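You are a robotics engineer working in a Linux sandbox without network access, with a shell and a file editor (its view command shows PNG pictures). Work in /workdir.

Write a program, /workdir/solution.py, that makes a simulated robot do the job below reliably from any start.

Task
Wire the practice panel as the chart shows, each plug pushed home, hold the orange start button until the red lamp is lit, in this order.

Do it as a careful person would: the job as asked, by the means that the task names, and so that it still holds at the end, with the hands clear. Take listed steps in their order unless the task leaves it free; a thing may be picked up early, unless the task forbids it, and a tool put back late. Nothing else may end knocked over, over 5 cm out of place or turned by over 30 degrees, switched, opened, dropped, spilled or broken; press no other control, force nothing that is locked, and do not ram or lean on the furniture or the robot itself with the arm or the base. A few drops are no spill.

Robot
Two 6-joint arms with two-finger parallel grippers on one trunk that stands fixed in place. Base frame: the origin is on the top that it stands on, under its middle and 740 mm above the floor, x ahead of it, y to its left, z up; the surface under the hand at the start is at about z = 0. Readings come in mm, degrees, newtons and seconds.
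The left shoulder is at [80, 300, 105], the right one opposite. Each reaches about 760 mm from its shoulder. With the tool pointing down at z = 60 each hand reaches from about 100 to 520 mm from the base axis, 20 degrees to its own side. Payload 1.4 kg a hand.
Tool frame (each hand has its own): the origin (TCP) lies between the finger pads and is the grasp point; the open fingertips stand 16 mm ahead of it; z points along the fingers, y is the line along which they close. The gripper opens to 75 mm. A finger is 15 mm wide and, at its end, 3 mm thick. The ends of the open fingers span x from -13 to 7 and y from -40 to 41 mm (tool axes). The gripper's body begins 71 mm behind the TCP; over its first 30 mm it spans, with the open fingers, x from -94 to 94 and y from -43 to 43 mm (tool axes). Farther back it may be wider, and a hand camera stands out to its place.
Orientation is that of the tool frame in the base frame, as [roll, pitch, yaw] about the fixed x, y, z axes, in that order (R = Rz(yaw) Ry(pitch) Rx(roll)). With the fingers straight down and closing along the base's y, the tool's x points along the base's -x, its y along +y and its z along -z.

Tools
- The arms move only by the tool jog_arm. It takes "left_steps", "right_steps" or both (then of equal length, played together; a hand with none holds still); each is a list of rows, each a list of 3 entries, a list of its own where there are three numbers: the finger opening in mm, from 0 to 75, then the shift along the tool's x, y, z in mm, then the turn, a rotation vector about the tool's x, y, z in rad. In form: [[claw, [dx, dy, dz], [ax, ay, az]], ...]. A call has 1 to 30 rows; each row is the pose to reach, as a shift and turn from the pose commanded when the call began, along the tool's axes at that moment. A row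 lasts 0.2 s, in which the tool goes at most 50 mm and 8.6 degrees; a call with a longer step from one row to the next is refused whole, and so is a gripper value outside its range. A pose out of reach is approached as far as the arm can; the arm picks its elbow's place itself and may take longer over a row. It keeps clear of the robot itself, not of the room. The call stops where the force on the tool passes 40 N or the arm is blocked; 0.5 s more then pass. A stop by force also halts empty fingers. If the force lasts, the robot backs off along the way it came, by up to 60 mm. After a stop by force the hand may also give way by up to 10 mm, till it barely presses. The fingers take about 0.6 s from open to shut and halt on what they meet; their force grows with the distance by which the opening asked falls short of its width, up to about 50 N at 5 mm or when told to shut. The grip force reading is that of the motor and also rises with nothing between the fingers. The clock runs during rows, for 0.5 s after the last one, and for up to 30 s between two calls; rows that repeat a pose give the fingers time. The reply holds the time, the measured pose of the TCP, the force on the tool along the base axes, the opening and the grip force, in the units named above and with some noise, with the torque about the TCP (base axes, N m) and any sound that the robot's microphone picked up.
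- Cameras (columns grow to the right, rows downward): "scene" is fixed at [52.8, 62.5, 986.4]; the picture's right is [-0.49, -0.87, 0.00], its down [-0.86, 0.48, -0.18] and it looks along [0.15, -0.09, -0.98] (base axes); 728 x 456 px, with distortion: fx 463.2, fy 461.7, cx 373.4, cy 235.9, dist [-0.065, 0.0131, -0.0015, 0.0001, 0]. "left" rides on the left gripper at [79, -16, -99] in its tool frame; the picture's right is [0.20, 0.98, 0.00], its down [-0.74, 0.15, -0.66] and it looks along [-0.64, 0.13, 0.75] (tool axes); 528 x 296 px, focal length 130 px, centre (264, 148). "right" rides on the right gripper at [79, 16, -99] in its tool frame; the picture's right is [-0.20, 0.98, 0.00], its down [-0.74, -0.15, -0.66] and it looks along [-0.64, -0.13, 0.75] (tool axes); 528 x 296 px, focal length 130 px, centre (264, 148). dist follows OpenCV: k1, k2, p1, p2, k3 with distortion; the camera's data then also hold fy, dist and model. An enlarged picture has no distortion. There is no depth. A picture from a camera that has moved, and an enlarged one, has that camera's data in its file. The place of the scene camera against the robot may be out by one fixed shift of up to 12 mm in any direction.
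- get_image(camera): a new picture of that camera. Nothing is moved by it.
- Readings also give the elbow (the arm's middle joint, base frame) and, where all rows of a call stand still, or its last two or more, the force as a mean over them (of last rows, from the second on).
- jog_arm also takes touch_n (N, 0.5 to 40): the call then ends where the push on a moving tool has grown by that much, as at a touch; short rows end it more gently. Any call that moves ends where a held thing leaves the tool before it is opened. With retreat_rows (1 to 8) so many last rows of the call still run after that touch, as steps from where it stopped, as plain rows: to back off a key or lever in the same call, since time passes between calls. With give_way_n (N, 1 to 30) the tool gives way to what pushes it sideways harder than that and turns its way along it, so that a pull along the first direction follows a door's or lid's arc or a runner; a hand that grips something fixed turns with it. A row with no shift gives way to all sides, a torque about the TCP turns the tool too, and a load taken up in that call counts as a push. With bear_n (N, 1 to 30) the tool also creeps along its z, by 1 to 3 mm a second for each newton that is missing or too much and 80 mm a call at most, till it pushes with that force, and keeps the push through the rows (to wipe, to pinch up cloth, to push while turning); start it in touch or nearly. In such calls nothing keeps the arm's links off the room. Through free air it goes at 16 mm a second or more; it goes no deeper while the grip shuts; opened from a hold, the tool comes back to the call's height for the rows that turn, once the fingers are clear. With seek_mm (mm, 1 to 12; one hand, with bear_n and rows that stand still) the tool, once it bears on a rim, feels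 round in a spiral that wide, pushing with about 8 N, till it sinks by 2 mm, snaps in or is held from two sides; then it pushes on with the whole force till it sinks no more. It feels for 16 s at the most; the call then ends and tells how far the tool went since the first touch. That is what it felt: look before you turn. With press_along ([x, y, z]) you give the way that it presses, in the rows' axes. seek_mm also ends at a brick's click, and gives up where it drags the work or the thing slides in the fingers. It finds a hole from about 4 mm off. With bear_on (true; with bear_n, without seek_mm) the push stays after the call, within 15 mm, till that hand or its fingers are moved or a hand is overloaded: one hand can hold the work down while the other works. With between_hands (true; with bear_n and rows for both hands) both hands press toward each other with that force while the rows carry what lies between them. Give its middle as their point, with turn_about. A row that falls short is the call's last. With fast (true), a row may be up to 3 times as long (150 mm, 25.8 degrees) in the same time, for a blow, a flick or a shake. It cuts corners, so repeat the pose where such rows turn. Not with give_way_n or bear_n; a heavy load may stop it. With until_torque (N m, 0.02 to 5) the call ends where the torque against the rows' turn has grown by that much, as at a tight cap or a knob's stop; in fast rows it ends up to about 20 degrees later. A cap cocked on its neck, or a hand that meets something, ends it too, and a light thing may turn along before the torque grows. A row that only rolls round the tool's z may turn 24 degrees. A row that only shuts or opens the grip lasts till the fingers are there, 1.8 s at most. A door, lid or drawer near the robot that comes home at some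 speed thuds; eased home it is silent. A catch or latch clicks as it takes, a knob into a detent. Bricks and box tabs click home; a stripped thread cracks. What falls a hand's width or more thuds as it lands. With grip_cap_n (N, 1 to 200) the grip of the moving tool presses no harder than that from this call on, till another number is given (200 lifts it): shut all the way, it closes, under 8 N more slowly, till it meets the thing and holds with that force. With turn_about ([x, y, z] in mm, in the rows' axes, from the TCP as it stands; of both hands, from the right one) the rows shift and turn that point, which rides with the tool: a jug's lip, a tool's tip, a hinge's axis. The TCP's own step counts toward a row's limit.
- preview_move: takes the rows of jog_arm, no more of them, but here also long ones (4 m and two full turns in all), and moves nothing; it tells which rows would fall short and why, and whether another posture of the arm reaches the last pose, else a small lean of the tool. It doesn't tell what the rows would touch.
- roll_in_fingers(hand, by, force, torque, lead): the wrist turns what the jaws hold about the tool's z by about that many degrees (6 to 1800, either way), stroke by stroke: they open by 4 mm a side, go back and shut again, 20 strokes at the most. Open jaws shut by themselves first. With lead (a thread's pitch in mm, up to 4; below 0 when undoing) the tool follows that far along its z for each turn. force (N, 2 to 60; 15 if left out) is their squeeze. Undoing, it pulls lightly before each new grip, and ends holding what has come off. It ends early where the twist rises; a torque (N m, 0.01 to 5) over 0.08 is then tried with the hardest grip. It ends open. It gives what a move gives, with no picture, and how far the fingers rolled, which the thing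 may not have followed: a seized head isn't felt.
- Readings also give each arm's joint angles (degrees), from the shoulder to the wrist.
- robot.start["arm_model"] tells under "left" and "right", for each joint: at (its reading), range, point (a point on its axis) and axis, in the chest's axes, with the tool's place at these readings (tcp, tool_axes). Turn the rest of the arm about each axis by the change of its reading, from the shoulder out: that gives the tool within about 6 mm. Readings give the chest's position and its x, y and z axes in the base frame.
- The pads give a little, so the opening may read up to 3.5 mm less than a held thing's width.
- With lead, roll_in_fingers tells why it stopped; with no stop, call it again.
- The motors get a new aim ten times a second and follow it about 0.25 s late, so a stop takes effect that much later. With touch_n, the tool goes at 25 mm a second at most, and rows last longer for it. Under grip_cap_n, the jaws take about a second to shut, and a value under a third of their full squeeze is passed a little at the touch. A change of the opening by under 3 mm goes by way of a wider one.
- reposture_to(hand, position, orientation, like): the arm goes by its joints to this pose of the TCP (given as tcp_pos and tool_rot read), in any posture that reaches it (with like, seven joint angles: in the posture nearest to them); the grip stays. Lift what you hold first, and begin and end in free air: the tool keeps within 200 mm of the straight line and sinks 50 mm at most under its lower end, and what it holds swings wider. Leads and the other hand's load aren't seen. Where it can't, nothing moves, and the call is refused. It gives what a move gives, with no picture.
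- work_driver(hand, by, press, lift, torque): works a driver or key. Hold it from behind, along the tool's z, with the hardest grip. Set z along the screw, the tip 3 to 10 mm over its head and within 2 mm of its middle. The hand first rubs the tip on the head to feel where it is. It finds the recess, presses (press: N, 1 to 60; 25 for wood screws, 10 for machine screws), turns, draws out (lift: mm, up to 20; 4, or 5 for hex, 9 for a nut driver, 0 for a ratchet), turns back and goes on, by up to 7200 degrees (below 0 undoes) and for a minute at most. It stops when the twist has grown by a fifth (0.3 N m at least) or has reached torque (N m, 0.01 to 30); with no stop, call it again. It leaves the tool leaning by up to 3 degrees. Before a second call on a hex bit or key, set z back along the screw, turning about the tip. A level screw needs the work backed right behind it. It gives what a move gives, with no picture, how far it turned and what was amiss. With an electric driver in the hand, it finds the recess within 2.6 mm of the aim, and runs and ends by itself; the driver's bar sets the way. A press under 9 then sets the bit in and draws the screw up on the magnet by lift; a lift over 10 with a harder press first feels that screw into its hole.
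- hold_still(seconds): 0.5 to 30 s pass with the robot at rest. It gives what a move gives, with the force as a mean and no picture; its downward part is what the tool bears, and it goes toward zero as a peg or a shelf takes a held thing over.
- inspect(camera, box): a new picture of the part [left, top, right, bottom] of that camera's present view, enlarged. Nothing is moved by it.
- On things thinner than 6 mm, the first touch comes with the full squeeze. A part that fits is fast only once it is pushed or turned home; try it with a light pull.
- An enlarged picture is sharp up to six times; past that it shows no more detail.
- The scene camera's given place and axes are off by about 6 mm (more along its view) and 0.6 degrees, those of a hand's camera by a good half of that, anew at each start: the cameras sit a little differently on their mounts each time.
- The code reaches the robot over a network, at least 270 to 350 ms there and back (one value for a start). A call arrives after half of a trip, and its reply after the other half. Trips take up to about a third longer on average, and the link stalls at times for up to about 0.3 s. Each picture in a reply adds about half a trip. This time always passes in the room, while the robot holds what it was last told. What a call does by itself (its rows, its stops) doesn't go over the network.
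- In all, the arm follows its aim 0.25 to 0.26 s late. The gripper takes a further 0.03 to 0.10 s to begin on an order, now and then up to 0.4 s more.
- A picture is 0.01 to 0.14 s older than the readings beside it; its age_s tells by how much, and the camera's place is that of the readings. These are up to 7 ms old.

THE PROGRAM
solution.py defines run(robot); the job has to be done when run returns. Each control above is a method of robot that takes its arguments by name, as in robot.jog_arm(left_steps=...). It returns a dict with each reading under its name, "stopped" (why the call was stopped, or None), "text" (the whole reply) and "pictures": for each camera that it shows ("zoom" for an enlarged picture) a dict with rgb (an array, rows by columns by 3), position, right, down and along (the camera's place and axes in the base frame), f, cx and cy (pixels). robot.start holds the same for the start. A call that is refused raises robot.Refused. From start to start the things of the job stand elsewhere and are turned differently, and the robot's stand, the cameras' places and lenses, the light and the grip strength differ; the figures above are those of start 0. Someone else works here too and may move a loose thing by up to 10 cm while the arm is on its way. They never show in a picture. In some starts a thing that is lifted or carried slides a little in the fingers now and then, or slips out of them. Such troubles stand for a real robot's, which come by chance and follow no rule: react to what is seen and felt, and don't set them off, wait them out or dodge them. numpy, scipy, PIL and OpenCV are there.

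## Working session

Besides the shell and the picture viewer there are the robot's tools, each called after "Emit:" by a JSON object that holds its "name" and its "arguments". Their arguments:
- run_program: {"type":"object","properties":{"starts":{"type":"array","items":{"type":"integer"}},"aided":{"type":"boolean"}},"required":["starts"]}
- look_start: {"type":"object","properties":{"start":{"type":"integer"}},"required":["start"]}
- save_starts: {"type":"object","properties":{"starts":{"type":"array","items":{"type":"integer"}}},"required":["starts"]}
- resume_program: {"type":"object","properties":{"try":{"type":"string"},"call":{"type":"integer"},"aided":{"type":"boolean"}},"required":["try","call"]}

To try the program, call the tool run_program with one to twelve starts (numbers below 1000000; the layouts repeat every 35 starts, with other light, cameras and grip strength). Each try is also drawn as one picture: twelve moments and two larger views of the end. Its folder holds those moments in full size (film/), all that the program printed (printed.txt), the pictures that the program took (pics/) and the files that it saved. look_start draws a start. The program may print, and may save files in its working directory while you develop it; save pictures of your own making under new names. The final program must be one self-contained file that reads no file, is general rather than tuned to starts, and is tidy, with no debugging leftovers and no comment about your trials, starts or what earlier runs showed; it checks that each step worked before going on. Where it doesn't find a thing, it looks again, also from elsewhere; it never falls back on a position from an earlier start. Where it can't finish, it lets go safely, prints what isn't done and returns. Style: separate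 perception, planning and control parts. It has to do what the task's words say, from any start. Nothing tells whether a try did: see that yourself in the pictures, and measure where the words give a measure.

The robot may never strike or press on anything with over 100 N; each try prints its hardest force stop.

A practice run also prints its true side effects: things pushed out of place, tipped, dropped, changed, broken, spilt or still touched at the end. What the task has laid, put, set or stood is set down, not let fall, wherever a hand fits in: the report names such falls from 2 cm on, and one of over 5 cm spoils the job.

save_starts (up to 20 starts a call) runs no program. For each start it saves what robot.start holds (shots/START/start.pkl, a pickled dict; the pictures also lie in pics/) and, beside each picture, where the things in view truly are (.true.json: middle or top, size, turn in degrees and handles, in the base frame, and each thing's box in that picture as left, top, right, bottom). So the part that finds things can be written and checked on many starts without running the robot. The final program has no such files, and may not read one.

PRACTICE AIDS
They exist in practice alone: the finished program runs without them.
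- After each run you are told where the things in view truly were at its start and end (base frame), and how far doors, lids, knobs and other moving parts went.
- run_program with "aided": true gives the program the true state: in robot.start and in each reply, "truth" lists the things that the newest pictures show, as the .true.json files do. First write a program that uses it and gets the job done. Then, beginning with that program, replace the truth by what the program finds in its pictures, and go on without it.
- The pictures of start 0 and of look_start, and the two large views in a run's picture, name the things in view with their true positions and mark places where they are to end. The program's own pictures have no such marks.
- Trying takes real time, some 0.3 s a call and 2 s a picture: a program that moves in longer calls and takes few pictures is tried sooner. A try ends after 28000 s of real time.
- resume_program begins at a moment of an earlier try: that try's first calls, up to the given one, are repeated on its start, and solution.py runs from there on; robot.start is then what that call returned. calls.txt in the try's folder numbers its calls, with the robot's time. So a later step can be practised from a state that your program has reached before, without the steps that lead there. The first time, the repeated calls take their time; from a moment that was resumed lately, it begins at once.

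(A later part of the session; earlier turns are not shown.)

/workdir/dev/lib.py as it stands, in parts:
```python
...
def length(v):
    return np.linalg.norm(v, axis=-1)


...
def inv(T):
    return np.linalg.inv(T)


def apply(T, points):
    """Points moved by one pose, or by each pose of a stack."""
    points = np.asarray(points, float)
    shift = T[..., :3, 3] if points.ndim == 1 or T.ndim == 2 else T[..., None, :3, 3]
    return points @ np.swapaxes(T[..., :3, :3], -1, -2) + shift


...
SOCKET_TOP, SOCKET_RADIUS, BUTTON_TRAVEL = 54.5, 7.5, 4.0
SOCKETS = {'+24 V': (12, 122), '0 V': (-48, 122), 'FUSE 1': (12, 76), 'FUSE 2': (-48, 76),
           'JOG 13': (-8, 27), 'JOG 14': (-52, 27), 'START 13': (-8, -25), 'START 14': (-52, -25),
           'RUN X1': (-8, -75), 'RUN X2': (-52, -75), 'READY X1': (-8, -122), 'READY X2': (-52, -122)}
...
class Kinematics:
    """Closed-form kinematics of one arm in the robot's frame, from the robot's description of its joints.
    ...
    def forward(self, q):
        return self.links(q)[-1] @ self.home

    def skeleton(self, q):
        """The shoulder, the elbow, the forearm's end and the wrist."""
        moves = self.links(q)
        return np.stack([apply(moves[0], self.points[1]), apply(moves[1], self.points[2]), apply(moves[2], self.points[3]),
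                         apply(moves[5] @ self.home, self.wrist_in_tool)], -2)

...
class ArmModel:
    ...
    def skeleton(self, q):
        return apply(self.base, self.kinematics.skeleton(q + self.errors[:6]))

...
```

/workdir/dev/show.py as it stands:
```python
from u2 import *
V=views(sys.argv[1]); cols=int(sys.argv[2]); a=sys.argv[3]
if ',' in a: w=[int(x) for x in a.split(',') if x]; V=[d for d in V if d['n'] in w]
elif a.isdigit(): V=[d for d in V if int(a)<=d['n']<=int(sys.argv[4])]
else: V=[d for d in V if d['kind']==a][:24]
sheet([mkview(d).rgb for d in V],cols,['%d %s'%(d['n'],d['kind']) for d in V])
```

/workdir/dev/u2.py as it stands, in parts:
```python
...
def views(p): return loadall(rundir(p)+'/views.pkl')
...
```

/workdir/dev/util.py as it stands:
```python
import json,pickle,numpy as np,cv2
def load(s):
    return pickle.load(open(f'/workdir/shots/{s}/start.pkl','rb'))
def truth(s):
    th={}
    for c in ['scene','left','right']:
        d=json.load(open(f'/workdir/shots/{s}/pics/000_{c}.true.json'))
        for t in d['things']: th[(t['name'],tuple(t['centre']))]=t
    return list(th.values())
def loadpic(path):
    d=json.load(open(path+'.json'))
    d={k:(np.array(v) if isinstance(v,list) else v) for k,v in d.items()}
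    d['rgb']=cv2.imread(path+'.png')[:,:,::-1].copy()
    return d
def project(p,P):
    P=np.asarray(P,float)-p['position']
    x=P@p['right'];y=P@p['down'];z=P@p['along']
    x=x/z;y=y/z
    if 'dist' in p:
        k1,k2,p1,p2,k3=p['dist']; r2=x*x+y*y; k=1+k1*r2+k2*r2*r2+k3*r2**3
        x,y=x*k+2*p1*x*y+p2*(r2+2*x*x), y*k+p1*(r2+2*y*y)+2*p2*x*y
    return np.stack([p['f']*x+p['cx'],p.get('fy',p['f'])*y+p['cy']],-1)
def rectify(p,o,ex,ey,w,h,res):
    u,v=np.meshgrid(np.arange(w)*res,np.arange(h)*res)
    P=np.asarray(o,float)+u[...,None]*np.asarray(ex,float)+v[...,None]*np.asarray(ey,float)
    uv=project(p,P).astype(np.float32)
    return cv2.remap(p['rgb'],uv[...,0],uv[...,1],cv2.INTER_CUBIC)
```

```bash
cd /workdir && cat > dev/lg.sh <<'E'
#!/bin/bash
# lg.sh RUN [from to] : compact log
f=/workdir/runs/$1/log.txt
if [ -z "$2" ]; then grep -v -E "press:|socket off|  lying|  grip|  held|no panel pivot|snap|pivoted|CAL|  rise|watch True" $f | sed 's/ true \[\[.*->/ ->/; s/ True \[\[.*//' | awk '{k=($3=="!")?"!":$0; if(k=="!"&&p=="!"){c++} else {if(c)print "     (+"c" more !)"; c=0; print}; p=k}' | cut -c1-170
else awk -v a=$2 -v b=$3 '{n=substr($1,2)+0} n>=a&&n<=b' $f | awk '{k=($3=="!")?"!":$0; if(k=="!"&&p=="!"){c++} else {if(c)print "     (+"c" more !)"; c=0; print}; p=k}' | cut -c1-190; fi
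E
ls runs/024_start34; sed -n 428,437p runs/024_start34/calls.txt | cut -c1-400; dev/lg.sh 024_start34 403 445; cat dev/u2.py
```

```text
calls.txt
film
film.png
log.txt
pics
printed.txt
solution.py
states.pkl
views.pkl
428 890.9 s jog_arm
429 897.0 s jog_arm
430 897.3 s inspect
431 897.9 s inspect
432 898.5 s inspect
433 900.8 s jog_arm
434 902.2 s jog_arm
435 903.4 s jog_arm
436 903.7 s inspect
437 904.3 s inspect
[403 832s] STEP blue [[76, -232, 6, -98, 0]] true [[75, -232, 6, 82, 0], [-52, -75, 63, -131, 90]] -> ('right', 'right', '0 V', [76, -232], 'cost 45.5 grasp 4.1 open 27 angle 90')
[405 840s]   lying [76, -232, 5, -98, -1] others 0 true [[75, -232, 6, 82, 0], [-52, -75, 63, -131, 90]]
[407 843s]   lying [75, -233, 6, -98, -2] others 0 true [[75, -232, 6, 82, 0], [-52, -75, 63, -131, 90]]
[409 848s]   press: lead [2.1 0.5 5. ] at [  80.2 -217.4   19. ] F [1.8 1.  5. ] T [0.1, -0.05, 0.04]
[410 850s]   press: lead [ 1.3 -1.7  9.8] at [  80.6 -216.7   18.5] F [1.  0.3 8.2] T [0.06, -0.06, -0.01]
[411 852s]   grip ang 83.9 back 23.0 sunk -0.0 at [  79.5 -216.5   18.4]
[413 854s]   held ang 83.9 back 24.1 sunk -0.1 y-0.0 b0.94 p0.73 v1 gap 11.1
[415 861s]   no panel pivot
[419 871s]   press: lead [11.1  2.4  3.1] at [  87.1 -128.5   77. ] F [2.9 1.8 1. ] T [-0.02, -0.11, 0.03]
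[420 874s]   press: lead [12.5  1.6  4.6] at [  81.5 -128.2   78.2] F [4.2 2.2 0. ] T [-0.04, -0.05, 0.06]
[421 875s]   press: lead [11.3  3.1  4.3] at [  79.3 -128.6   78.1] F [3.9 1.4 0.7] T [0.0, -0.03, 0.04]
[422 877s]   press: lead [ 1.5 -0.9 -0.7] at [  79.7 -128.9   78.2] F [ 0.8  0.8 -0.4] T [0.01, 0.02, -0.03]
[426 883s]   held ang 32.5 back 24.8 sunk 4.4 y-0.0 b0.74 p0.75 v1 gap 11.1
[426 883s] pivoted [  92.3 -129.7  123.7] [[103, -128, 97, 50, 89], [-52, -75, 63, -131, 90]]
[429 897s]   ! ['the right forearm leant on something, up to 6 N']
[430 897s]   watch True eye [-105.1  220.2  143.8] side 0.83 holder az -165
[432 897s]   socket off [  3.6 -14.6  17.3] lean 4.0 ang 31.7 back 25.6 sunk 5.3 y-0.3 b0.74 p0.81 v2 | err [-0.6  0.2  0.7] truelean 4
[435 903s]   ! ['right hand out of reach, approached as far as the arm can: row 1 (row 1: the arm would mee']
[437 903s]   socket off [ 3.  -2.   8.7] lean 0.4 ang 31.9 back 25.7 sunk 5.4 y-0.4 b0.79 p0.90 v2 | err [-0.1  0.1  0.2] truelean 0
[438 906s]   ! ['right hand out of reach, approached as far as the arm can: row 1 (row 1: the arm would mee']
     (+2 more !)
[442 908s]   socket off [ 2.9 -2.3  8.4] lean 0.6 ang 31.7 back 25.7 sunk 5.3 y-0.4 b0.84 p0.81 v2 | err [-0.4 -0.2  0.9] truelean 0
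[443 911s]   ! ['right hand out of reach, approached as far as the arm can: row 1 (row 1: the arm would mee']
import sys,time,json,pickle,glob,os
from lib import *
from util import load,truth,loadpic
np.set_printoptions(precision=1,suppress=True,linewidth=200)
def true_panel(s):
    t=truth(s%35)
    b=np.array([x for x in t if x['name']=='orange start button'][0]['centre']); l=[x for x in t if x['name']=='red run lamp'][0]
    R=turn(UP,np.float64(l['yaw']+90)); return pose(R,b*[1,1,0]-R@[48,-25,0])
def true_plugs(s,c,things=None):
    W=inv(true_panel(s)); out=[]
    for t in (things or truth(s)):
        if t['name']==c+' plug':
            d=heading(t['yaw']-90.); out.append(W@frame(d,UP,np.array(t['centre'])+8*d))
    return out
def draw(view,plug,im,k=1,col=(255,0,255)):
    pts,nr,names=plug_outline(view,plug)
    for p in view.project(apply(plug,pts)): cv2.circle(im,tuple(np.round((p+0.5)*k-0.5).astype(int).tolist()),0 if k==1 else 1,col,-1)
def loadall(path):
    out=[]
    with open(path,'rb') as f:
        while True:
            try: out.append(pickle.load(f))
            except EOFError: return out
def rundir(p): return sorted(glob.glob('/workdir/runs/%s*'%p))[-1]
def views(p): return loadall(rundir(p)+'/views.pkl')
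def mkview(d):
    v=View(dict(rgb=cv2.imdecode(d['rgb'],1),f=d['f'],cx=d['centre'][0]+.5,cy=d['centre'][1]+.5),d['pose'].copy(),(1,1)); v.doubt=d['doubt'].copy(); return v
def sheet(ims,cols,labels=None,flip=True,W=None,name='v.png'):
    W=W or min(528,1500//cols); H=W*296//528; out=[]
    for i,im in enumerate(ims):
        if flip and im.shape[1]<600: im=im[::-1,::-1]
        s=min(W/im.shape[1],H/im.shape[0]); im=cv2.resize(im,None,fx=s,fy=s,interpolation=cv2.INTER_AREA if s<1 else cv2.INTER_CUBIC)
        o=np.zeros((H,W,3),np.uint8); o[:min(H,im.shape[0]),:min(W,im.shape[1])]=im[:H,:W]
        if labels: cv2.putText(o,str(labels[i]),(3,14),0,0.45,(255,0,255),1)
        out.append(o)
    while len(out)%cols: out.append(out[0]*0)
    cv2.imwrite('/workdir/dev/'+name,np.vstack([np.hstack(out[i:i+cols]) for i in range(0,len(out),cols)])[:,:,::-1])
```

```bash
cd /workdir && ls runs/024_start34/film runs/024_start34/pics | head -40; cat runs/024_start34/printed.txt; cat dev/x2.py
```

```text
runs/024_start34/film:
00_0s.png
01_45s.png
02_84s.png
03_146s.png
04_218s.png
05_348s.png
06_486s.png
07_718s.png
08_843s.png
09_1041s.png
10_1216s.png
11_1477s.png

runs/024_start34/pics:
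000_left.json
000_left.png
000_right.json
000_right.png
000_scene.json
000_scene.png
001_scene.json
001_scene.png
005_zoom.json
005_zoom.png
008_zoom.json
008_zoom.png
009_zoom.json
009_zoom.png
012_zoom.json
012_zoom.png
013_zoom.json
013_zoom.png
016_zoom.json
016_zoom.png
019_zoom.json
019_zoom.png
022_zoom.json
022_zoom.png
025_zoom.json
Setback: the blue plug does not go into socket 0 V.
Done: the panel is wired and the red lamp was lit.
import pickle
np.set_printoptions(precision=1,suppress=True,linewidth=200)
def run(robot):
    st=pickle.load(open('/workdir/shots/8/start.pkl','rb'))
    class R: pass
    rig=Rig(robot); rig.start=dict(st)
    arm=Arm(rig,'right',np.eye(4)); rig.readings.update(robot.start)
    def show(r,tag):
        print(tag,'t %.1f'%r['time'],'pos',np.array(r['right_tcp_pos']),'rot',np.array(r['right_tool_rot']),'F',np.array(r['right_contact_force']),'T',np.round(r['right_torque'],2).tolist(),[l[:150] for l in r['text'].split('\n') if not l.startswith(('left_','right_','time','chest','stops so far'))])
    arm.opening=0.
    show(arm.jog([IDENTITY]*3),'start')
    for n in (12,18,24):
        along=arm.tool[:3,:3].T@-UP
        show(arm.jog([IDENTITY]*12,bear_n=n,press_along=along.tolist()),'bear%d'%n)
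        arm.look_at_hand(cube(PINCH+[12,0,10],[36,12,30]))
    show(arm.jog([IDENTITY]*3),'end')
```

View /workdir/runs/024_start34/film.png

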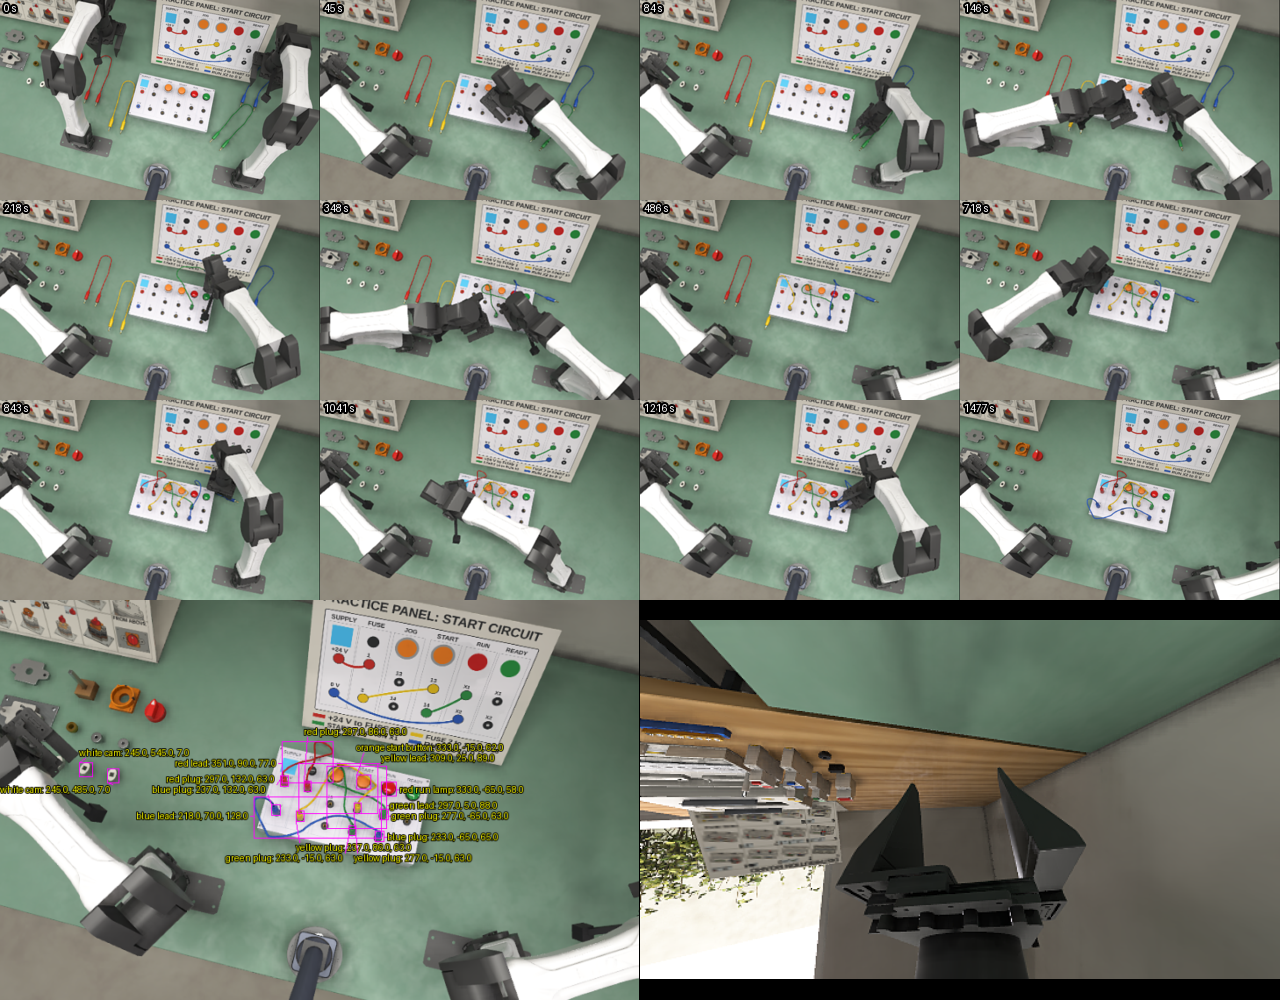

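```bash
cd /workdir/dev && cat > t20.py <<'E'
from u2 import *
V=views(sys.argv[1]); last=None
for d in V:
    s=[(c,np.round(p[:3,3]).astype(int).tolist(),round(p[2,3]-SOCKET_TOP,1)) for c in d['true'] for p in d['true'][c] if p[2,2]<-0.99 and abs(p[2,3]-SOCKET_TOP)<8 and min(length(p[:2,3]-np.array(x)) for x in SOCKETS.values())<2]
    hi=[x for x in s if x[2]>1]
    if hi!=last: print(d['n'],d['kind'],hi)
    last=hi
E
python t20.py 024_start34 | head -40
cat > t21.py <<'E'
from u2 import *
run=sys.argv[1]; s=int(run.split('start')[1])%35
st=pickle.load(open(f'/workdir/shots/{s}/start.pkl','rb'))
V=[d for d in views(run) if d['n'] in map(int,sys.argv[2:])]
for d in V:
    k=Kinematics(st['arm_model'][d['arm']],np.array(st['chest position']))
    base=d['tool']@inv(k.forward(d['q']))
    print(d['n'],d['arm'],d['q'],'\n',apply(base,k.skeleton(d['q'])),'tcp',d['tool'][:3,3],'cam',apply(d['tool'],d['seat'][:3,3]), 'wrist in tool',k.wrist_in_tool,k.neck)
E
python t21.py 024_start34 431 432
```

```text
4 sight_fingers []
554 watch [('blue', [-52, -74, 56], np.float64(1.5))]
604 sight_socket [('blue', [-52, -75, 56], np.float64(1.5))]
633 sight_socket [('blue', [-52, -74, 56], np.float64(1.5))]
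679 scene [('blue', [-52, -75, 57], np.float64(2.5))]
744 sight_socket [('blue', [-52, -74, 57], np.float64(2.5))]
749 sight_socket [('blue', [-52, -75, 57], np.float64(2.5))]
783 sight_socket [('blue', [-52, -74, 57], np.float64(2.5))]
793 sight_socket [('blue', [-52, -75, 57], np.float64(2.5))]
431 right [ 73.3  30.5  65.8  65.7 114.8  48.4] 
 [[-218.8 -293.4  106.7]
 [-183.4 -159.7  331.7]
 [-111.1   80.3  359.8]
 [-103.4  100.5  289.1]] tcp [-55.7 107.1 123.9] cam [-173.7   87.5  169.9] wrist in tool [ -44.     0.1 -166.4] 73.9774769036259
432 left [  0.1 -54.3 126.4  80.3  54.  -80.7] 
 [[-212.6  291.1  103.4]
 [-423.3  281.8  262.3]
 [-205.6  288.5  389.6]
 [-172.9  290.3  323.3]] tcp [-106.2  231.5  176. ] cam [-152.9  342.5  198.1] wrist in tool [ -44.    -0.1 -166.3] 73.97099586869086
```

```bash
cd /workdir && dev/lg.sh 024_start11 | head -70; cd dev; python t20.py 024_start11 | head -20
```

```text
[31 74s] STEP green [[-101, -233, 6, -161, 0], [-116, -187, 6, -161, 0]] -> ('right', 'right', 'RUN X1', [-101, -233], 'cost 23.2 grasp 2.8 open 27 angle 66')
[82 177s] INSERTED RUN X1
[86 189s] STEP green [[-127, -154, 6, 164, 0]] -> ('right', 'right', 'START 14', [-127, -154], 'cost 23.1 grasp 6.0 open 19 angle 67')
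[135 294s] INSERTED START 14
[139 307s] STEP blue [[59, -306, 6, -101, 0], [-101, -43, 6, 146, 0]] -> ('right', 'right', 'RUN X2', [59, -306], 'cost 18.3 grasp 2.6 open 27 angle 66')
[182 398s] INSERTED RUN X2 False [[-116, -49, 20, -3, 47], [-52, -75, 65, -148, 89]]
[184 410s] CHECK RUN X2
[188 420s]   examined ('RUN X2',) 2.6 [[-116, -49, 20, -3, 47], [-52, -75, 65, -148, 89]]
[209 465s] PUSH FAILED
[213 471s] RESEATED ('RUN X2', np.float64(2.631502248535142)) False [[-119, -48, 19, -10, 44], [-52, -75, 65, -147, 89]]
[213 471s]   (raise) the blue plug is not home in socket RUN X2
[215 484s] CHECK RUN X2
[219 494s]   examined ('RUN X2',) 2.1 [[-119, -48, 19, -10, 44], [-52, -75, 65, -147, 89]]
[238 536s] PUSH FAILED
[242 542s] RESEATED ('RUN X2', np.float64(2.1140203851766763)) False [[-120, -48, 19, -10, 43], [-52, -75, 65, -147, 90]]
[242 542s]   (raise) the blue plug is not home in socket RUN X2
[244 555s] CHECK RUN X2
[248 565s]   examined ('RUN X2',) 2.0 [[-120, -48, 19, -10, 43], [-52, -75, 65, -147, 90]]
[268 608s] PUSH FAILED
[272 614s] RESEATED ('RUN X2', np.float64(1.9925552523007823)) False [[-120, -49, 19, -10, 44], [-52, -75, 65, -146, 89]]
[272 614s]   (raise) the blue plug is not home in socket RUN X2
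[276 628s] STEP yellow [[-109, 198, 6, -150, 0], [-135, 239, 6, -148, 0]] -> ('left', 'left', 'FUSE 2', [-109, 198], 'cost 20.6 grasp 2.6 open 27 angle 66')
[322 718s] INSERTED FUSE 2
[326 731s] STEP yellow [[-135, 226, 6, 146, 0]] -> ('left', 'left', 'START 13', [-135, 226], 'cost 37.1 grasp 5.3 open 27 angle 79')
[373 825s] INSERTED START 13 False [[-8, -25, 66, 91, 89], [-48, 76, 63, 131, 90]]
[375 838s] CHECK START 13
[379 849s]   examined ('START 13',) 2.7 [[-8, -25, 66, 91, 89], [-48, 76, 63, 131, 90]]
[398 890s] PUSH FAILED
[402 896s] RESEATED ('START 13', np.float64(2.6696732416324274)) False [[-8, -25, 66, 91, 89], [-48, 76, 63, 131, 90]]
[402 896s]   (raise) the yellow plug is not home in socket START 13
[404 909s] CHECK START 13
[408 920s]   examined ('START 13',) 2.7 [[-8, -25, 66, 91, 89], [-48, 76, 63, 131, 90]]
[424 955s]   ! ['left hand out of reach, approached as far as the arm can: row 10 (row 10: the arm would me']
     (+2 more !)
[431 967s] PUSH FAILED
[432 970s]   (raise) the left arm cannot reach its goal
[435 972s] RESEATED ('START 13', np.float64(2.741883312734643)) False [[-8, -25, 66, 93, 89], [-48, 76, 63, 131, 90]]
[435 972s]   (raise) the yellow plug is not home in socket START 13
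[437 986s] CHECK START 13
[441 996s]   examined ('START 13',) 2.6 [[-8, -25, 66, 93, 89], [-48, 76, 63, 131, 90]]
[460 1037s] PUSH FAILED
[464 1043s] RESEATED ('START 13', np.float64(2.5920016666840056)) False [[-8, -25, 66, 92, 89], [-48, 76, 63, 131, 90]]
[464 1043s]   (raise) the yellow plug is not home in socket START 13
[468 1056s] STEP red [[-98, 316, 6, 163, 0], [-78, 355, 6, 145, 0]] -> ('left', 'left', '+24 V', [-98, 316], 'cost 31.3 grasp 2.4 open 27 angle 66')
[510 1143s] INSERTED +24 V
[514 1156s] STEP red [[-58, 328, 6, 134, 0]] -> ('left', 'left', 'FUSE 1', [-58, 328], 'cost 34.8 grasp 2.5 open 27 angle 66')
[557 1242s] INSERTED FUSE 1
[561 1254s] STEP blue [[-121, -46, 6, 153, 0]] -> ('right', 'right', '0 V', [-121, -46], 'cost 31.9 grasp 11.3 open 27 angle -90')
[565 1266s]   (raise) no blue plug lies under the right hand
[569 1279s] STEP blue [[-121, -46, 6, 153, 0]] -> ('left', 'left', '0 V', [-121, -46], 'cost 34.1 grasp 14.0 open 27 angle -98')
[580 1312s]   ! ['left hand out of reach, approached as far as the arm can: row 5 (row 5: the arm would meet']
[584 1322s]   (raise) the blue plug does not lie still
[588 1333s] STEP blue [[-122, -56, 6, 158, 0]] -> ('right', 'right', '0 V', [-122, -56], 'cost 40.9 grasp 11.2 open 27 angle -82')
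[592 1345s]   (raise) the right hand cannot take the blue plug where it lies
[594 1358s] CHECK RUN X2
[598 1368s]   examined ('RUN X2',) 2.6 [[-123, -56, 17, -33, 39], [-52, -75, 65, -146, 89]]
[616 1409s] PUSH FAILED
[620 1415s] RESEATED ('RUN X2', np.float64(2.567730768457288)) False [[-123, -55, 17, -34, 39], [-52, -75, 65, -145, 90]]
[620 1415s]   (raise) the blue plug is not home in socket RUN X2
[622 1428s] CHECK RUN X2
[626 1438s]   examined ('RUN X2',) 2.2 [[-123, -55, 17, -34, 39], [-52, -75, 65, -145, 90]]
[645 1480s] PUSH FAILED
[649 1485s] RESEATED ('RUN X2', np.float64(2.2493606433282416)) False [[-122, -54, 17, -34, 39], [-52, -75, 65, -145, 90]]
[649 1485s]   (raise) the blue plug is not home in socket RUN X2
[651 1498s] CHECK RUN X2
[652 1504s] TIME CAP
[652 1504s] cpu 122.2 wall 2317.7
4 sight_fingers []
177 sight_socket [('blue', [-52, -75, 57], np.float64(2.5))]
368 sight_socket [('yellow', [-8, -25, 58], np.float64(3.5)), ('blue', [-52, -75, 57], np.float64(2.5))]
430 sight_socket [('yellow', [-7, -26, 57], np.float64(2.5)), ('blue', [-52, -75, 57], np.float64(2.5))]
434 sight_rise [('yellow', [-8, -25, 58], np.float64(3.5)), ('blue', [-52, -75, 57], np.float64(2.5))]
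459 sight_socket [('yellow', [-8, -26, 58], np.float64(3.5)), ('blue', [-52, -75, 57], np.float64(2.5))]
463 sight_rise [('yellow', [-8, -25, 58], np.float64(3.5)), ('blue', [-52, -75, 57], np.float64(2.5))]
```

View /workdir/runs/024_start11/film.png

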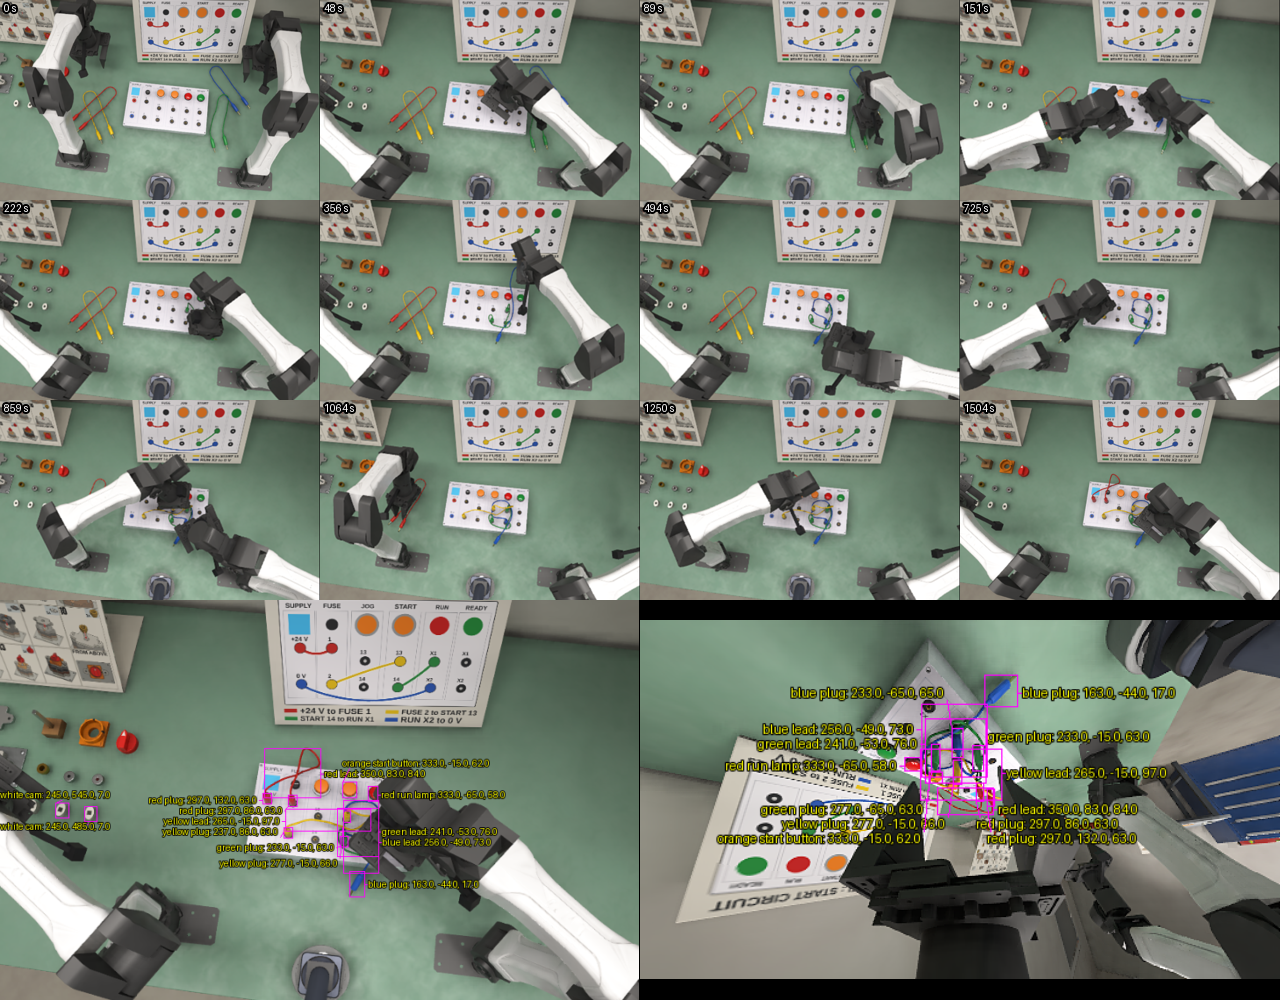

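```bash
cd /workdir && dev/lg.sh 024_start11 31 139 | grep -v "press:\|socket off\|rise"; cd dev; python - <<'E'
from u2 import *
V=views('024_start11')
print([(d['n'],d['kind']) for d in V if 28<d['n']<190])
E
```

```text
[31 74s] STEP green [[-101, -233, 6, -161, 0], [-116, -187, 6, -161, 0]] true [[-117, -187, 6, -161, 0], [-102, -233, 6, -161, 0]] -> ('right', 'right', 'RUN X1', [-101, -233], 'cost 23.2 gr
[33 82s]   lying [-105, -235, 5, -161, 0] others 1 true [[-117, -187, 6, -161, 0], [-102, -233, 6, -161, 0]]
[36 86s]   lying [-104, -235, 6, -161, -2] others 1 true [[-117, -187, 6, -161, 0], [-102, -233, 6, -161, 0]]
[41 97s]   grip ang 68.1 back 23.0 sunk 0.0 at [ -84.  -235.    18.6]
[43 99s]   held ang 68.1 back 25.1 sunk 2.8 y-0.0 b0.91 p0.96 v1 gap 11.3
[55 128s]   held ang 27.6 back 25.9 sunk 1.0 y-0.1 b0.51 p0.60 v1 gap 11.4
[55 128s] pivoted [ -95.2 -110.7  122.2] [[-128, -158, 9, -100, -7], [-104, -107, 93, -17, 80]]
[59 142s]   watch True eye [-135.5  205.1  139.9] side 0.84 holder az -139
[75 168s]   ! ['heard: snap']
[82 177s] INSERTED RUN X1 True [[-127, -153, 9, -24, -7], [-8, -75, 63, -128, 90]]
[86 189s] STEP green [[-127, -154, 6, 164, 0]] true [[-127, -153, 9, -24, -7], [-8, -75, 63, -128, 90]] -> ('right', 'right', 'START 14', [-127, -154], 'cost 23.1 grasp 6.0 open 19 angle 67'
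[88 198s]   lying [-127, -153, 5, 163, -1] others 1 true [[-127, -153, 9, -24, -7], [-8, -75, 63, -128, 90]]
[90 201s]   lying [-127, -152, 5, 163, -2] others 0 true [[-127, -153, 9, -24, -7], [-8, -75, 63, -128, 90]]
[95 212s]   grip ang 68.9 back 23.0 sunk 0.0 at [-109.2 -161.9   18.4]
[97 214s]   held ang 69.0 back 23.7 sunk 2.2 y-0.0 b0.91 p0.83 v1 gap 11.7
[109 245s]   held ang 26.6 back 26.6 sunk 5.1 y-0.0 b0.71 p0.75 v1 gap 11.1
[109 245s] pivoted [ -91.6 -105.8  123.4] [[-102, -102, 94, -150, 82], [-8, -75, 63, -128, 90]]
[112 258s]   watch True eye [-132.3  204.4  143.7] side 0.78 holder az -129
[128 284s]   ! ['heard: snap']
[135 294s] INSERTED START 14 True [[-52, -25, 63, 108, 90], [-8, -75, 63, -128, 90]]
[139 307s] STEP blue [[59, -306, 6, -101, 0], [-101, -43, 6, 146, 0]] true [[-104, -42, 28, 151, 48], [59, -306, 6, -101, 0]] -> ('right', 'right', 'RUN X2', [59, -306], 'cost 18.3 grasp 2.6
[(30, 'scene'), (31, 'scene'), (33, 'sight_lying'), (36, 'sight_lying'), (43, 'sight_held'), (46, 'pivot'), (55, 'sight_held'), (59, 'watch'), (60, 'sight_socket'), (61, 'sight_socket_side'), (65, 'sight_socket'), (66, 'sight_socket_side'), (70, 'sight_socket'), (71, 'sight_socket_side'), (73, 'sight_socket'), (74, 'sight_socket_side'), (77, 'sight_socket'), (78, 'sight_socket_side'), (81, 'sight_rise'), (82, 'sight_rise_side'), (85, 'scene'), (86, 'scene'), (88, 'sight_lying'), (90, 'sight_lying'), (97, 'sight_held'), (100, 'pivot'), (109, 'sight_held'), (112, 'watch'), (113, 'sight_socket'), (114, 'sight_socket_side'), (118, 'sight_socket'), (119, 'sight_socket_side'), (123, 'sight_socket'), (124, 'sight_socket_side'), (126, 'sight_socket'), (127, 'sight_socket_side'), (130, 'sight_socket'), (131, 'sight_socket_side'), (134, 'sight_rise'), (135, 'sight_rise_side'), (138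, 'scene'), (139, 'scene'), (141, 'sight_lying'), (143, 'sight_lying'), (149, 'sight_held'), (151, 'pivot'), (160, 'sight_held'), (163, 'watch'), (164, 'sight_socket'), (165, 'sight_socket_side'), (168, 'sight_socket'), (169, 'sight_socket_side'), (171, 'sight_socket'), (172, 'sight_socket_side'), (177, 'sight_socket'), (178, 'sight_socket_side'), (181, 'sight_rise'), (182, 'sight_rise_side'), (186, 'sight_rise'), (188, 'sight_rise')]
```

```bash
cd /workdir/dev && python show.py 024_start11 3 31,46,59,86,100,112,139,163,165,172,182,188
```

```text
(no output)
```

View /workdir/dev/v.png

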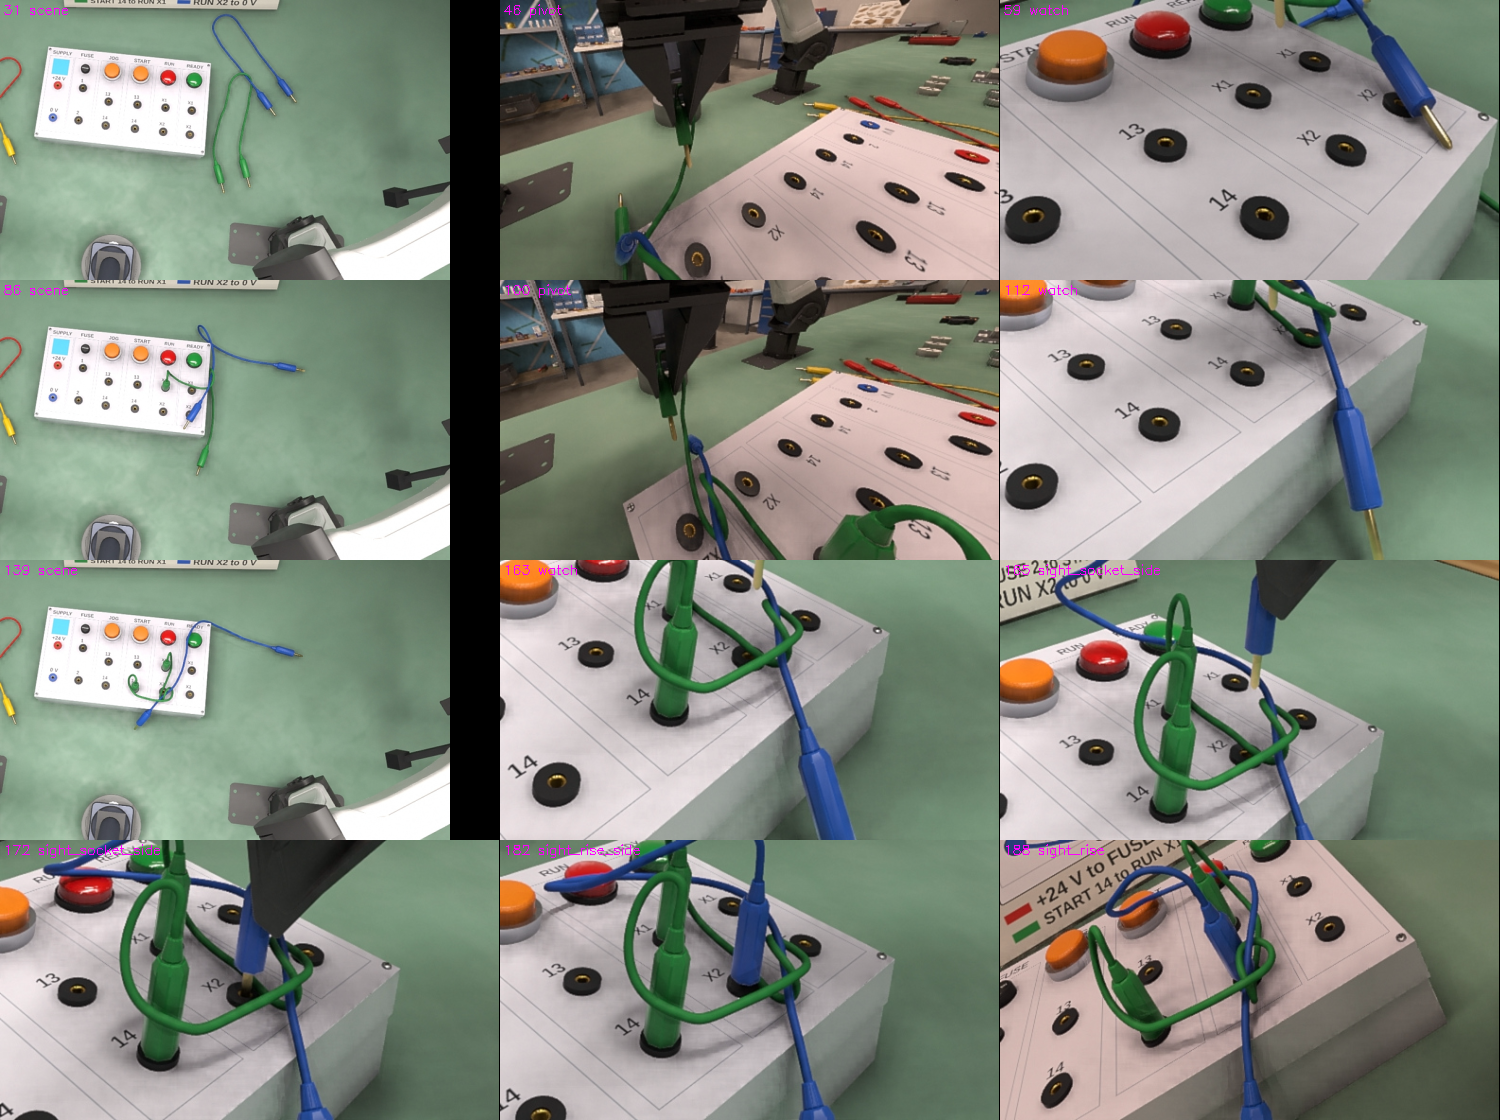

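```bash
cd /workdir; for s in 0 2; do echo == $s; dev/lg.sh 024_start$s; done
```

```text
== 0
[30 72s] STEP green [[-155, -155, 6, -180, 0], [-155, -107, 6, -180, 0]] -> ('right', 'right', 'START 14', [-155, -155], 'cost 24.2 grasp 6.1 open 27 angle 88')
[73 166s] INSERTED START 14
[77 178s] STEP green [[-155, -98, 6, -143, 0]] -> ('right', 'right', 'RUN X1', [-155, -98], 'cost 22.3 grasp 4.0 open 27 angle 90')
[139 300s] INSERTED RUN X1
[143 312s] STEP blue [[-86, -263, 6, -177, 0], [-87, -215, 6, -177, 0]] -> ('right', 'right', 'RUN X2', [-87, -215], 'cost 21.8 grasp 2.4 open 27 angle 66')
[190 406s] INSERTED RUN X2
[194 419s] STEP yellow [[-134, 65, 7, 177, 0], [-132, 113, 6, 177, 0]] -> ('right', 'right', 'FUSE 2', [-134, 65], 'cost 20.6 grasp 8.7 open 27 angle 106')
[266 558s] INSERTED FUSE 2
[270 571s] STEP yellow [[-134, 63, 6, -162, 0]] -> ('left', 'left', 'START 13', [-134, 63], 'cost 28.5 grasp 10.3 open 27 angle -66')
[276 589s]   (raise) no yellow plug lies under the left hand
[280 601s] STEP yellow [[-134, 63, 6, -162, 0]] -> ('right', 'right', 'START 13', [-134, 63], 'cost 29.1 grasp 9.0 open 27 angle 114')
[283 616s]   (raise) the right arm fell short
[284 618s]   ! ['right hand out of reach, approached as far as the arm can: row 3 (row 3: the arm would mee']
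     (+1 more !)
[286 620s]   (raise) the right arm fell short
[291 632s] STEP yellow [[-135, 63, 6, -162, 0]] -> ('left', 'left', 'START 13', [-135, 63], 'cost 36.5 grasp 10.3 open 27 angle -66')
[297 651s]   (raise) no yellow plug lies under the left hand
[301 662s] STEP red [[-21, 348, 6, 154, 0], [1, 391, 6, 154, 0]] -> ('left', 'left', '+24 V', [-21, 348], 'cost 33.3 grasp 2.5 open 27 angle 66')
[353 755s] INSERTED +24 V
[357 768s] STEP red [[70, 315, 6, 101, 0]] -> ('left', 'left', 'FUSE 1', [70, 315], 'cost 33.3 grasp 2.7 open 27 angle 66')
[418 879s] INSERTED FUSE 1
[422 891s] STEP blue [[-93, -259, 5, -107, 2]] -> ('right', 'right', '0 V', [-93, -259], 'cost 48.0 grasp 5.0 open 27 angle 81')
[445 947s]   watch False eye [-62.3 250.3 179. ] side 0.81 holder az -164
[464 979s]   no panel sight_socket
[468 985s] INSERTED 0 V
[471 992s] STEP yellow [[-134, 63, 6, -162, 0]] -> ('right', 'right', 'START 13', [-134, 63], 'cost 37.4 grasp 9.2 open 27 angle 114')
[484 1022s]   (raise) there is no place to turn the plug
[484 1022s]   (raise) the right arm has no free route
[490 1037s] STEP yellow [[-130, 69, 7, 165, 0]] -> ('left', 'left', 'START 13', [-130, 69], 'cost 44.4 grasp 9.5 open 27 angle 114')
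[490 1037s] HANDSEARCH yellow
[497 1066s] STEP yellow [[-130, 70, 7, 164, 0]] -> ('left', 'left', 'START 13', [-130, 70], 'cost 36.3 grasp 9.4 open 27 angle 113')
[565 1205s] INSERTED START 13
[578 1241s]   ! ['heard: click']
[580 1244s] LAMP [1.39, 1.49, 1.38] [0.89, 0.14, 0.13] True
[582 1249s]   (raise) the right arm cannot reach its goal
[584 1257s] cpu 125.0 wall 2138.4
== 2
[28 68s] STUDY CHART
[34 80s] STEP green [[-164, -76, 6, -170, 1], [-155, -123, 6, -170, 1]] -> ('right', 'right', 'START 14', [-155, -123], 'cost 20.6 grasp 4.0 open 27 angle 89')
[79 174s] INSERTED START 14
[83 187s] STEP green [] -> None
[83 187s] HANDSEARCH green
[91 217s] STEP green [[-134, -114, 6, 142, -1]] -> ('right', 'right', 'RUN X1', [-134, -114], 'cost 24.6 grasp 8.8 open 27 angle 107')
[92 222s]   ! ['right hand out of reach, approached as far as the arm can: row 16 (row 16: the arm would m']
[155 343s] INSERTED RUN X1
[159 355s] STEP blue [[-77, -221, 6, 173, -1], [-84, -269, 6, 172, -1]] -> ('right', 'right', 'RUN X2', [-77, -221], 'cost 22.3 grasp 2.4 open 27 angle 67')
[199 438s]   learn [-0.5 -0.3 -0.4  2.3 -0.9 -4.3]
[203 446s]   learn [ 0.3  0.3  0.5 -2.8  1.7  4. ]
[208 452s] INSERTED RUN X2
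[212 463s] STEP yellow [[-149, 134, 6, 147, 0], [-159, 90, 6, 169, -1]] -> ('left', 'left', 'FUSE 2', [-149, 134], 'cost 20.9 grasp 6.2 open 27 angle 88')
[221 488s]   (raise) the yellow plug is not in the fingers
[226 498s] STEP yellow [[-149, 133, 6, 145, -1], [-159, 90, 6, 169, -1]] -> ('right', 'right', 'FUSE 2', [-149, 133], 'cost 21.1 grasp 6.4 open 27 angle 89')
[255 566s]   (raise) the yellow plug lies askew in the fingers
[297 646s] INSERTED FUSE 2
[301 659s] STEP yellow [[-168, 98, 6, 163, -1]] -> ('left', 'left', 'START 13', [-168, 98], 'cost 30.0 grasp 6.2 open 27 angle 85')
[355 770s] INSERTED START 13
[359 783s] STEP red [[-159, 298, 6, -160, -2]] -> ('left', 'left', '+24 V', [-159, 298], 'cost 32.1 grasp 2.7 open 27 angle 68')
[404 879s] INSERTED +24 V
[408 892s] STEP red [] -> None
[408 892s] HANDSEARCH red
[410 901s]   no panel search_spot
[411 908s] STEP red [[-143, 234, 5, 145, 1]] -> ('right', 'right', 'FUSE 1', [-143, 234], 'cost 30.2 grasp 3.9 open 27 angle 81')
[463 1012s] INSERTED FUSE 1
[467 1024s] STEP blue [[-90, -266, 6, -136, 0]] -> ('right', 'right', '0 V', [-90, -266], 'cost 46.3 grasp 3.0 open 27 angle 74')
[492 1088s]   no panel watch
[493 1092s]   ! ['the right forearm leant on something, up to 6 N']
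[522 1131s] INSERTED 0 V
[535 1165s]   ! ['heard: click']
[537 1168s] LAMP [1.27, 1.31, 1.19] [1.03, 0.16, 0.15] True
[541 1180s] cpu 97.4 wall 1932.4
```

```bash
cd /workdir && for s in 15 30; do echo == $s; dev/lg.sh 024_start$s | grep -v "STEP\|INSERTED"; done; dev/lg.sh 024_start23 | head -32;  for s in 8 15 0 2 30 23; do echo == $s; (cd dev; python t20.py 024_start$s | head -5); done
```

```text
== 15
[16 35s]   learn [  0.1   0.3  -0.9   6.3  -2.4 -14.3]
[51 118s]   (raise) the right arm cannot reach its goal
[237 493s] HANDSEARCH yellow
[435 906s]   watch False eye [-93.2 248.4 180.6] side 0.83 holder az -167
[481 976s] PLUG_IN FAILED
[551 1092s]   ! ['heard: click']
[553 1095s] LAMP [1.57, 1.63, 1.53] [0.86, 0.14, 0.12] True
[555 1101s]   (raise) the right arm cannot reach its goal
[557 1109s] cpu 88.7 wall 1767.6
== 30
[29 67s] STUDY CHART
[84 183s] HANDSEARCH green
[115 261s]   (raise) the right arm cannot reach its goal
[142 319s] HANDSEARCH blue
[329 698s]   (raise) the yellow plug lies askew in the fingers
[372 791s] HANDSEARCH red
[425 910s] HANDSEARCH red
[427 914s]   no panel search_spot
[481 1024s] HANDSEARCH blue
[483 1031s]   no panel search_spot
[548 1164s]   ! ['heard: click']
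[550 1166s] LAMP [1.34, 1.32, 1.2] [0.97, 0.23, 0.14] True
[552 1172s]   (raise) the left arm cannot reach its goal
[554 1179s] cpu 94.6 wall 1877.3
[28 63s] STEP green [[13, -192, 6, -158, 1], [32, -237, 6, -157, -2]] -> ('left', 'left', 'RUN X1', [32, -237], 'cost 21.0 grasp 3.5 open 27 angle 76')
[80 158s] INSERTED RUN X1
[84 168s] STEP green [[11, -181, 6, -161, -1]] -> ('left', 'left', 'START 14', [11, -181], 'cost 24.8 grasp 6.5 open 27 angle 86')
[143 278s] INSERTED START 14
[147 289s] STEP blue [[-141, -243, 6, 140, 0], [-172, -280, 6, 139, 1]] -> ('left', 'left', 'RUN X2', [-141, -243], 'cost 27.1 grasp 2.4 open 27 angle 66')
[215 408s] INSERTED RUN X2
[219 419s] STEP yellow [[-69, 255, 6, -177, 0], [-66, 207, 7, -176, 0]] -> ('left', 'left', 'FUSE 2', [-66, 207], 'cost 21.9 grasp 4.0 open 27 angle 83')
[268 516s] INSERTED FUSE 2
[272 526s] STEP yellow [[-69, 255, 6, -176, 0]] -> ('left', 'left', 'START 13', [-69, 255], 'cost 39.3 grasp 4.8 open 27 angle 82')
[324 629s] INSERTED START 13
[328 642s] STEP red [[-185, 235, 6, -172, 1], [-177, 187, 6, -170, 0]] -> ('left', 'left', '+24 V', [-177, 187], 'cost 28.6 grasp 3.3 open 27 angle 74')
[381 741s] INSERTED +24 V
[385 752s] STEP red [[-112, 215, 6, 150, 1]] -> ('left', 'left', 'FUSE 1', [-112, 215], 'cost 26.3 grasp 4.3 open 27 angle 89')
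[411 813s]   watch False eye [ 193.8 -566.2  190. ] side 0.14 holder az -73
[442 861s] PLUG_IN FAILED
[463 898s] INSERTED FUSE 1
[467 909s] STEP blue [[-177, -273, 6, -143, -1]] -> ('left', 'left', '0 V', [-177, -273], 'cost 49.3 grasp 2.6 open 27 angle 67')
[470 918s]   ! ['left hand out of reach, approached as far as the arm can: row 4 (row 4: the arm would meet']
     (+7 more !)
[479 929s]   (raise) the blue plug is not in the fingers
[481 933s]   ! ['left hand out of reach, approached as far as the arm can: row 7 (row 7: joint 4 at its end']
[484 938s] STEP blue [[-177, -273, 6, -143, -1]] -> ('left', 'left', '0 V', [-177, -273], 'cost 57.3 grasp 2.6 open 27 angle 67')
[487 947s]   ! ['left hand out of reach, approached as far as the arm can: row 2 (row 2: the arm would meet']
     (+7 more !)
[496 958s]   (raise) the blue plug is not in the fingers
[498 962s]   ! ['left hand out of reach, approached as far as the arm can: row 5 (row 5: joint 4 at its end']
[501 966s] STEP blue [[-177, -273, 6, -144, 0]] -> ('right', 'left', '0 V', [-177, -273], 'cost 61.6 grasp 2.9 open 27 angle 66')
[504 976s]   ! ['right hand out of reach, approached as far as the arm can: row 6 (row 6: the arm would mee']
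     (+7 more !)
[513 987s]   (raise) the blue plug is not in the fingers
[515 991s]   ! ['right hand out of reach, approached as far as the arm can: row 7 (row 7: the arm would mee']
[518 996s] STEP blue [[-177, -273, 6, -144, -1]] -> ('left', 'left', '0 V', [-177, -273], 'cost 65.3 grasp 2.6 open 27 angle 67')
== 8
4 sight_fingers []
== 15
4 sight_fingers []
== 0
4 sight_fingers []
181 sight_socket [('blue', [-52, -75, 62], np.float64(7.5))]
185 sight_socket []
== 2
4 sight_fingers []
134 sight_socket [('green', [-52, -24, 62], np.float64(7.5))]
138 sight_socket []
== 30
4 sight_fingers []
276 sight_socket [('yellow', [-48, 76, 62], np.float64(7.5))]
280 sight_socket []
== 23
4 sight_fingers []
134 sight_socket [('green', [-52, -24, 62], np.float64(7.5))]
138 sight_socket []
```

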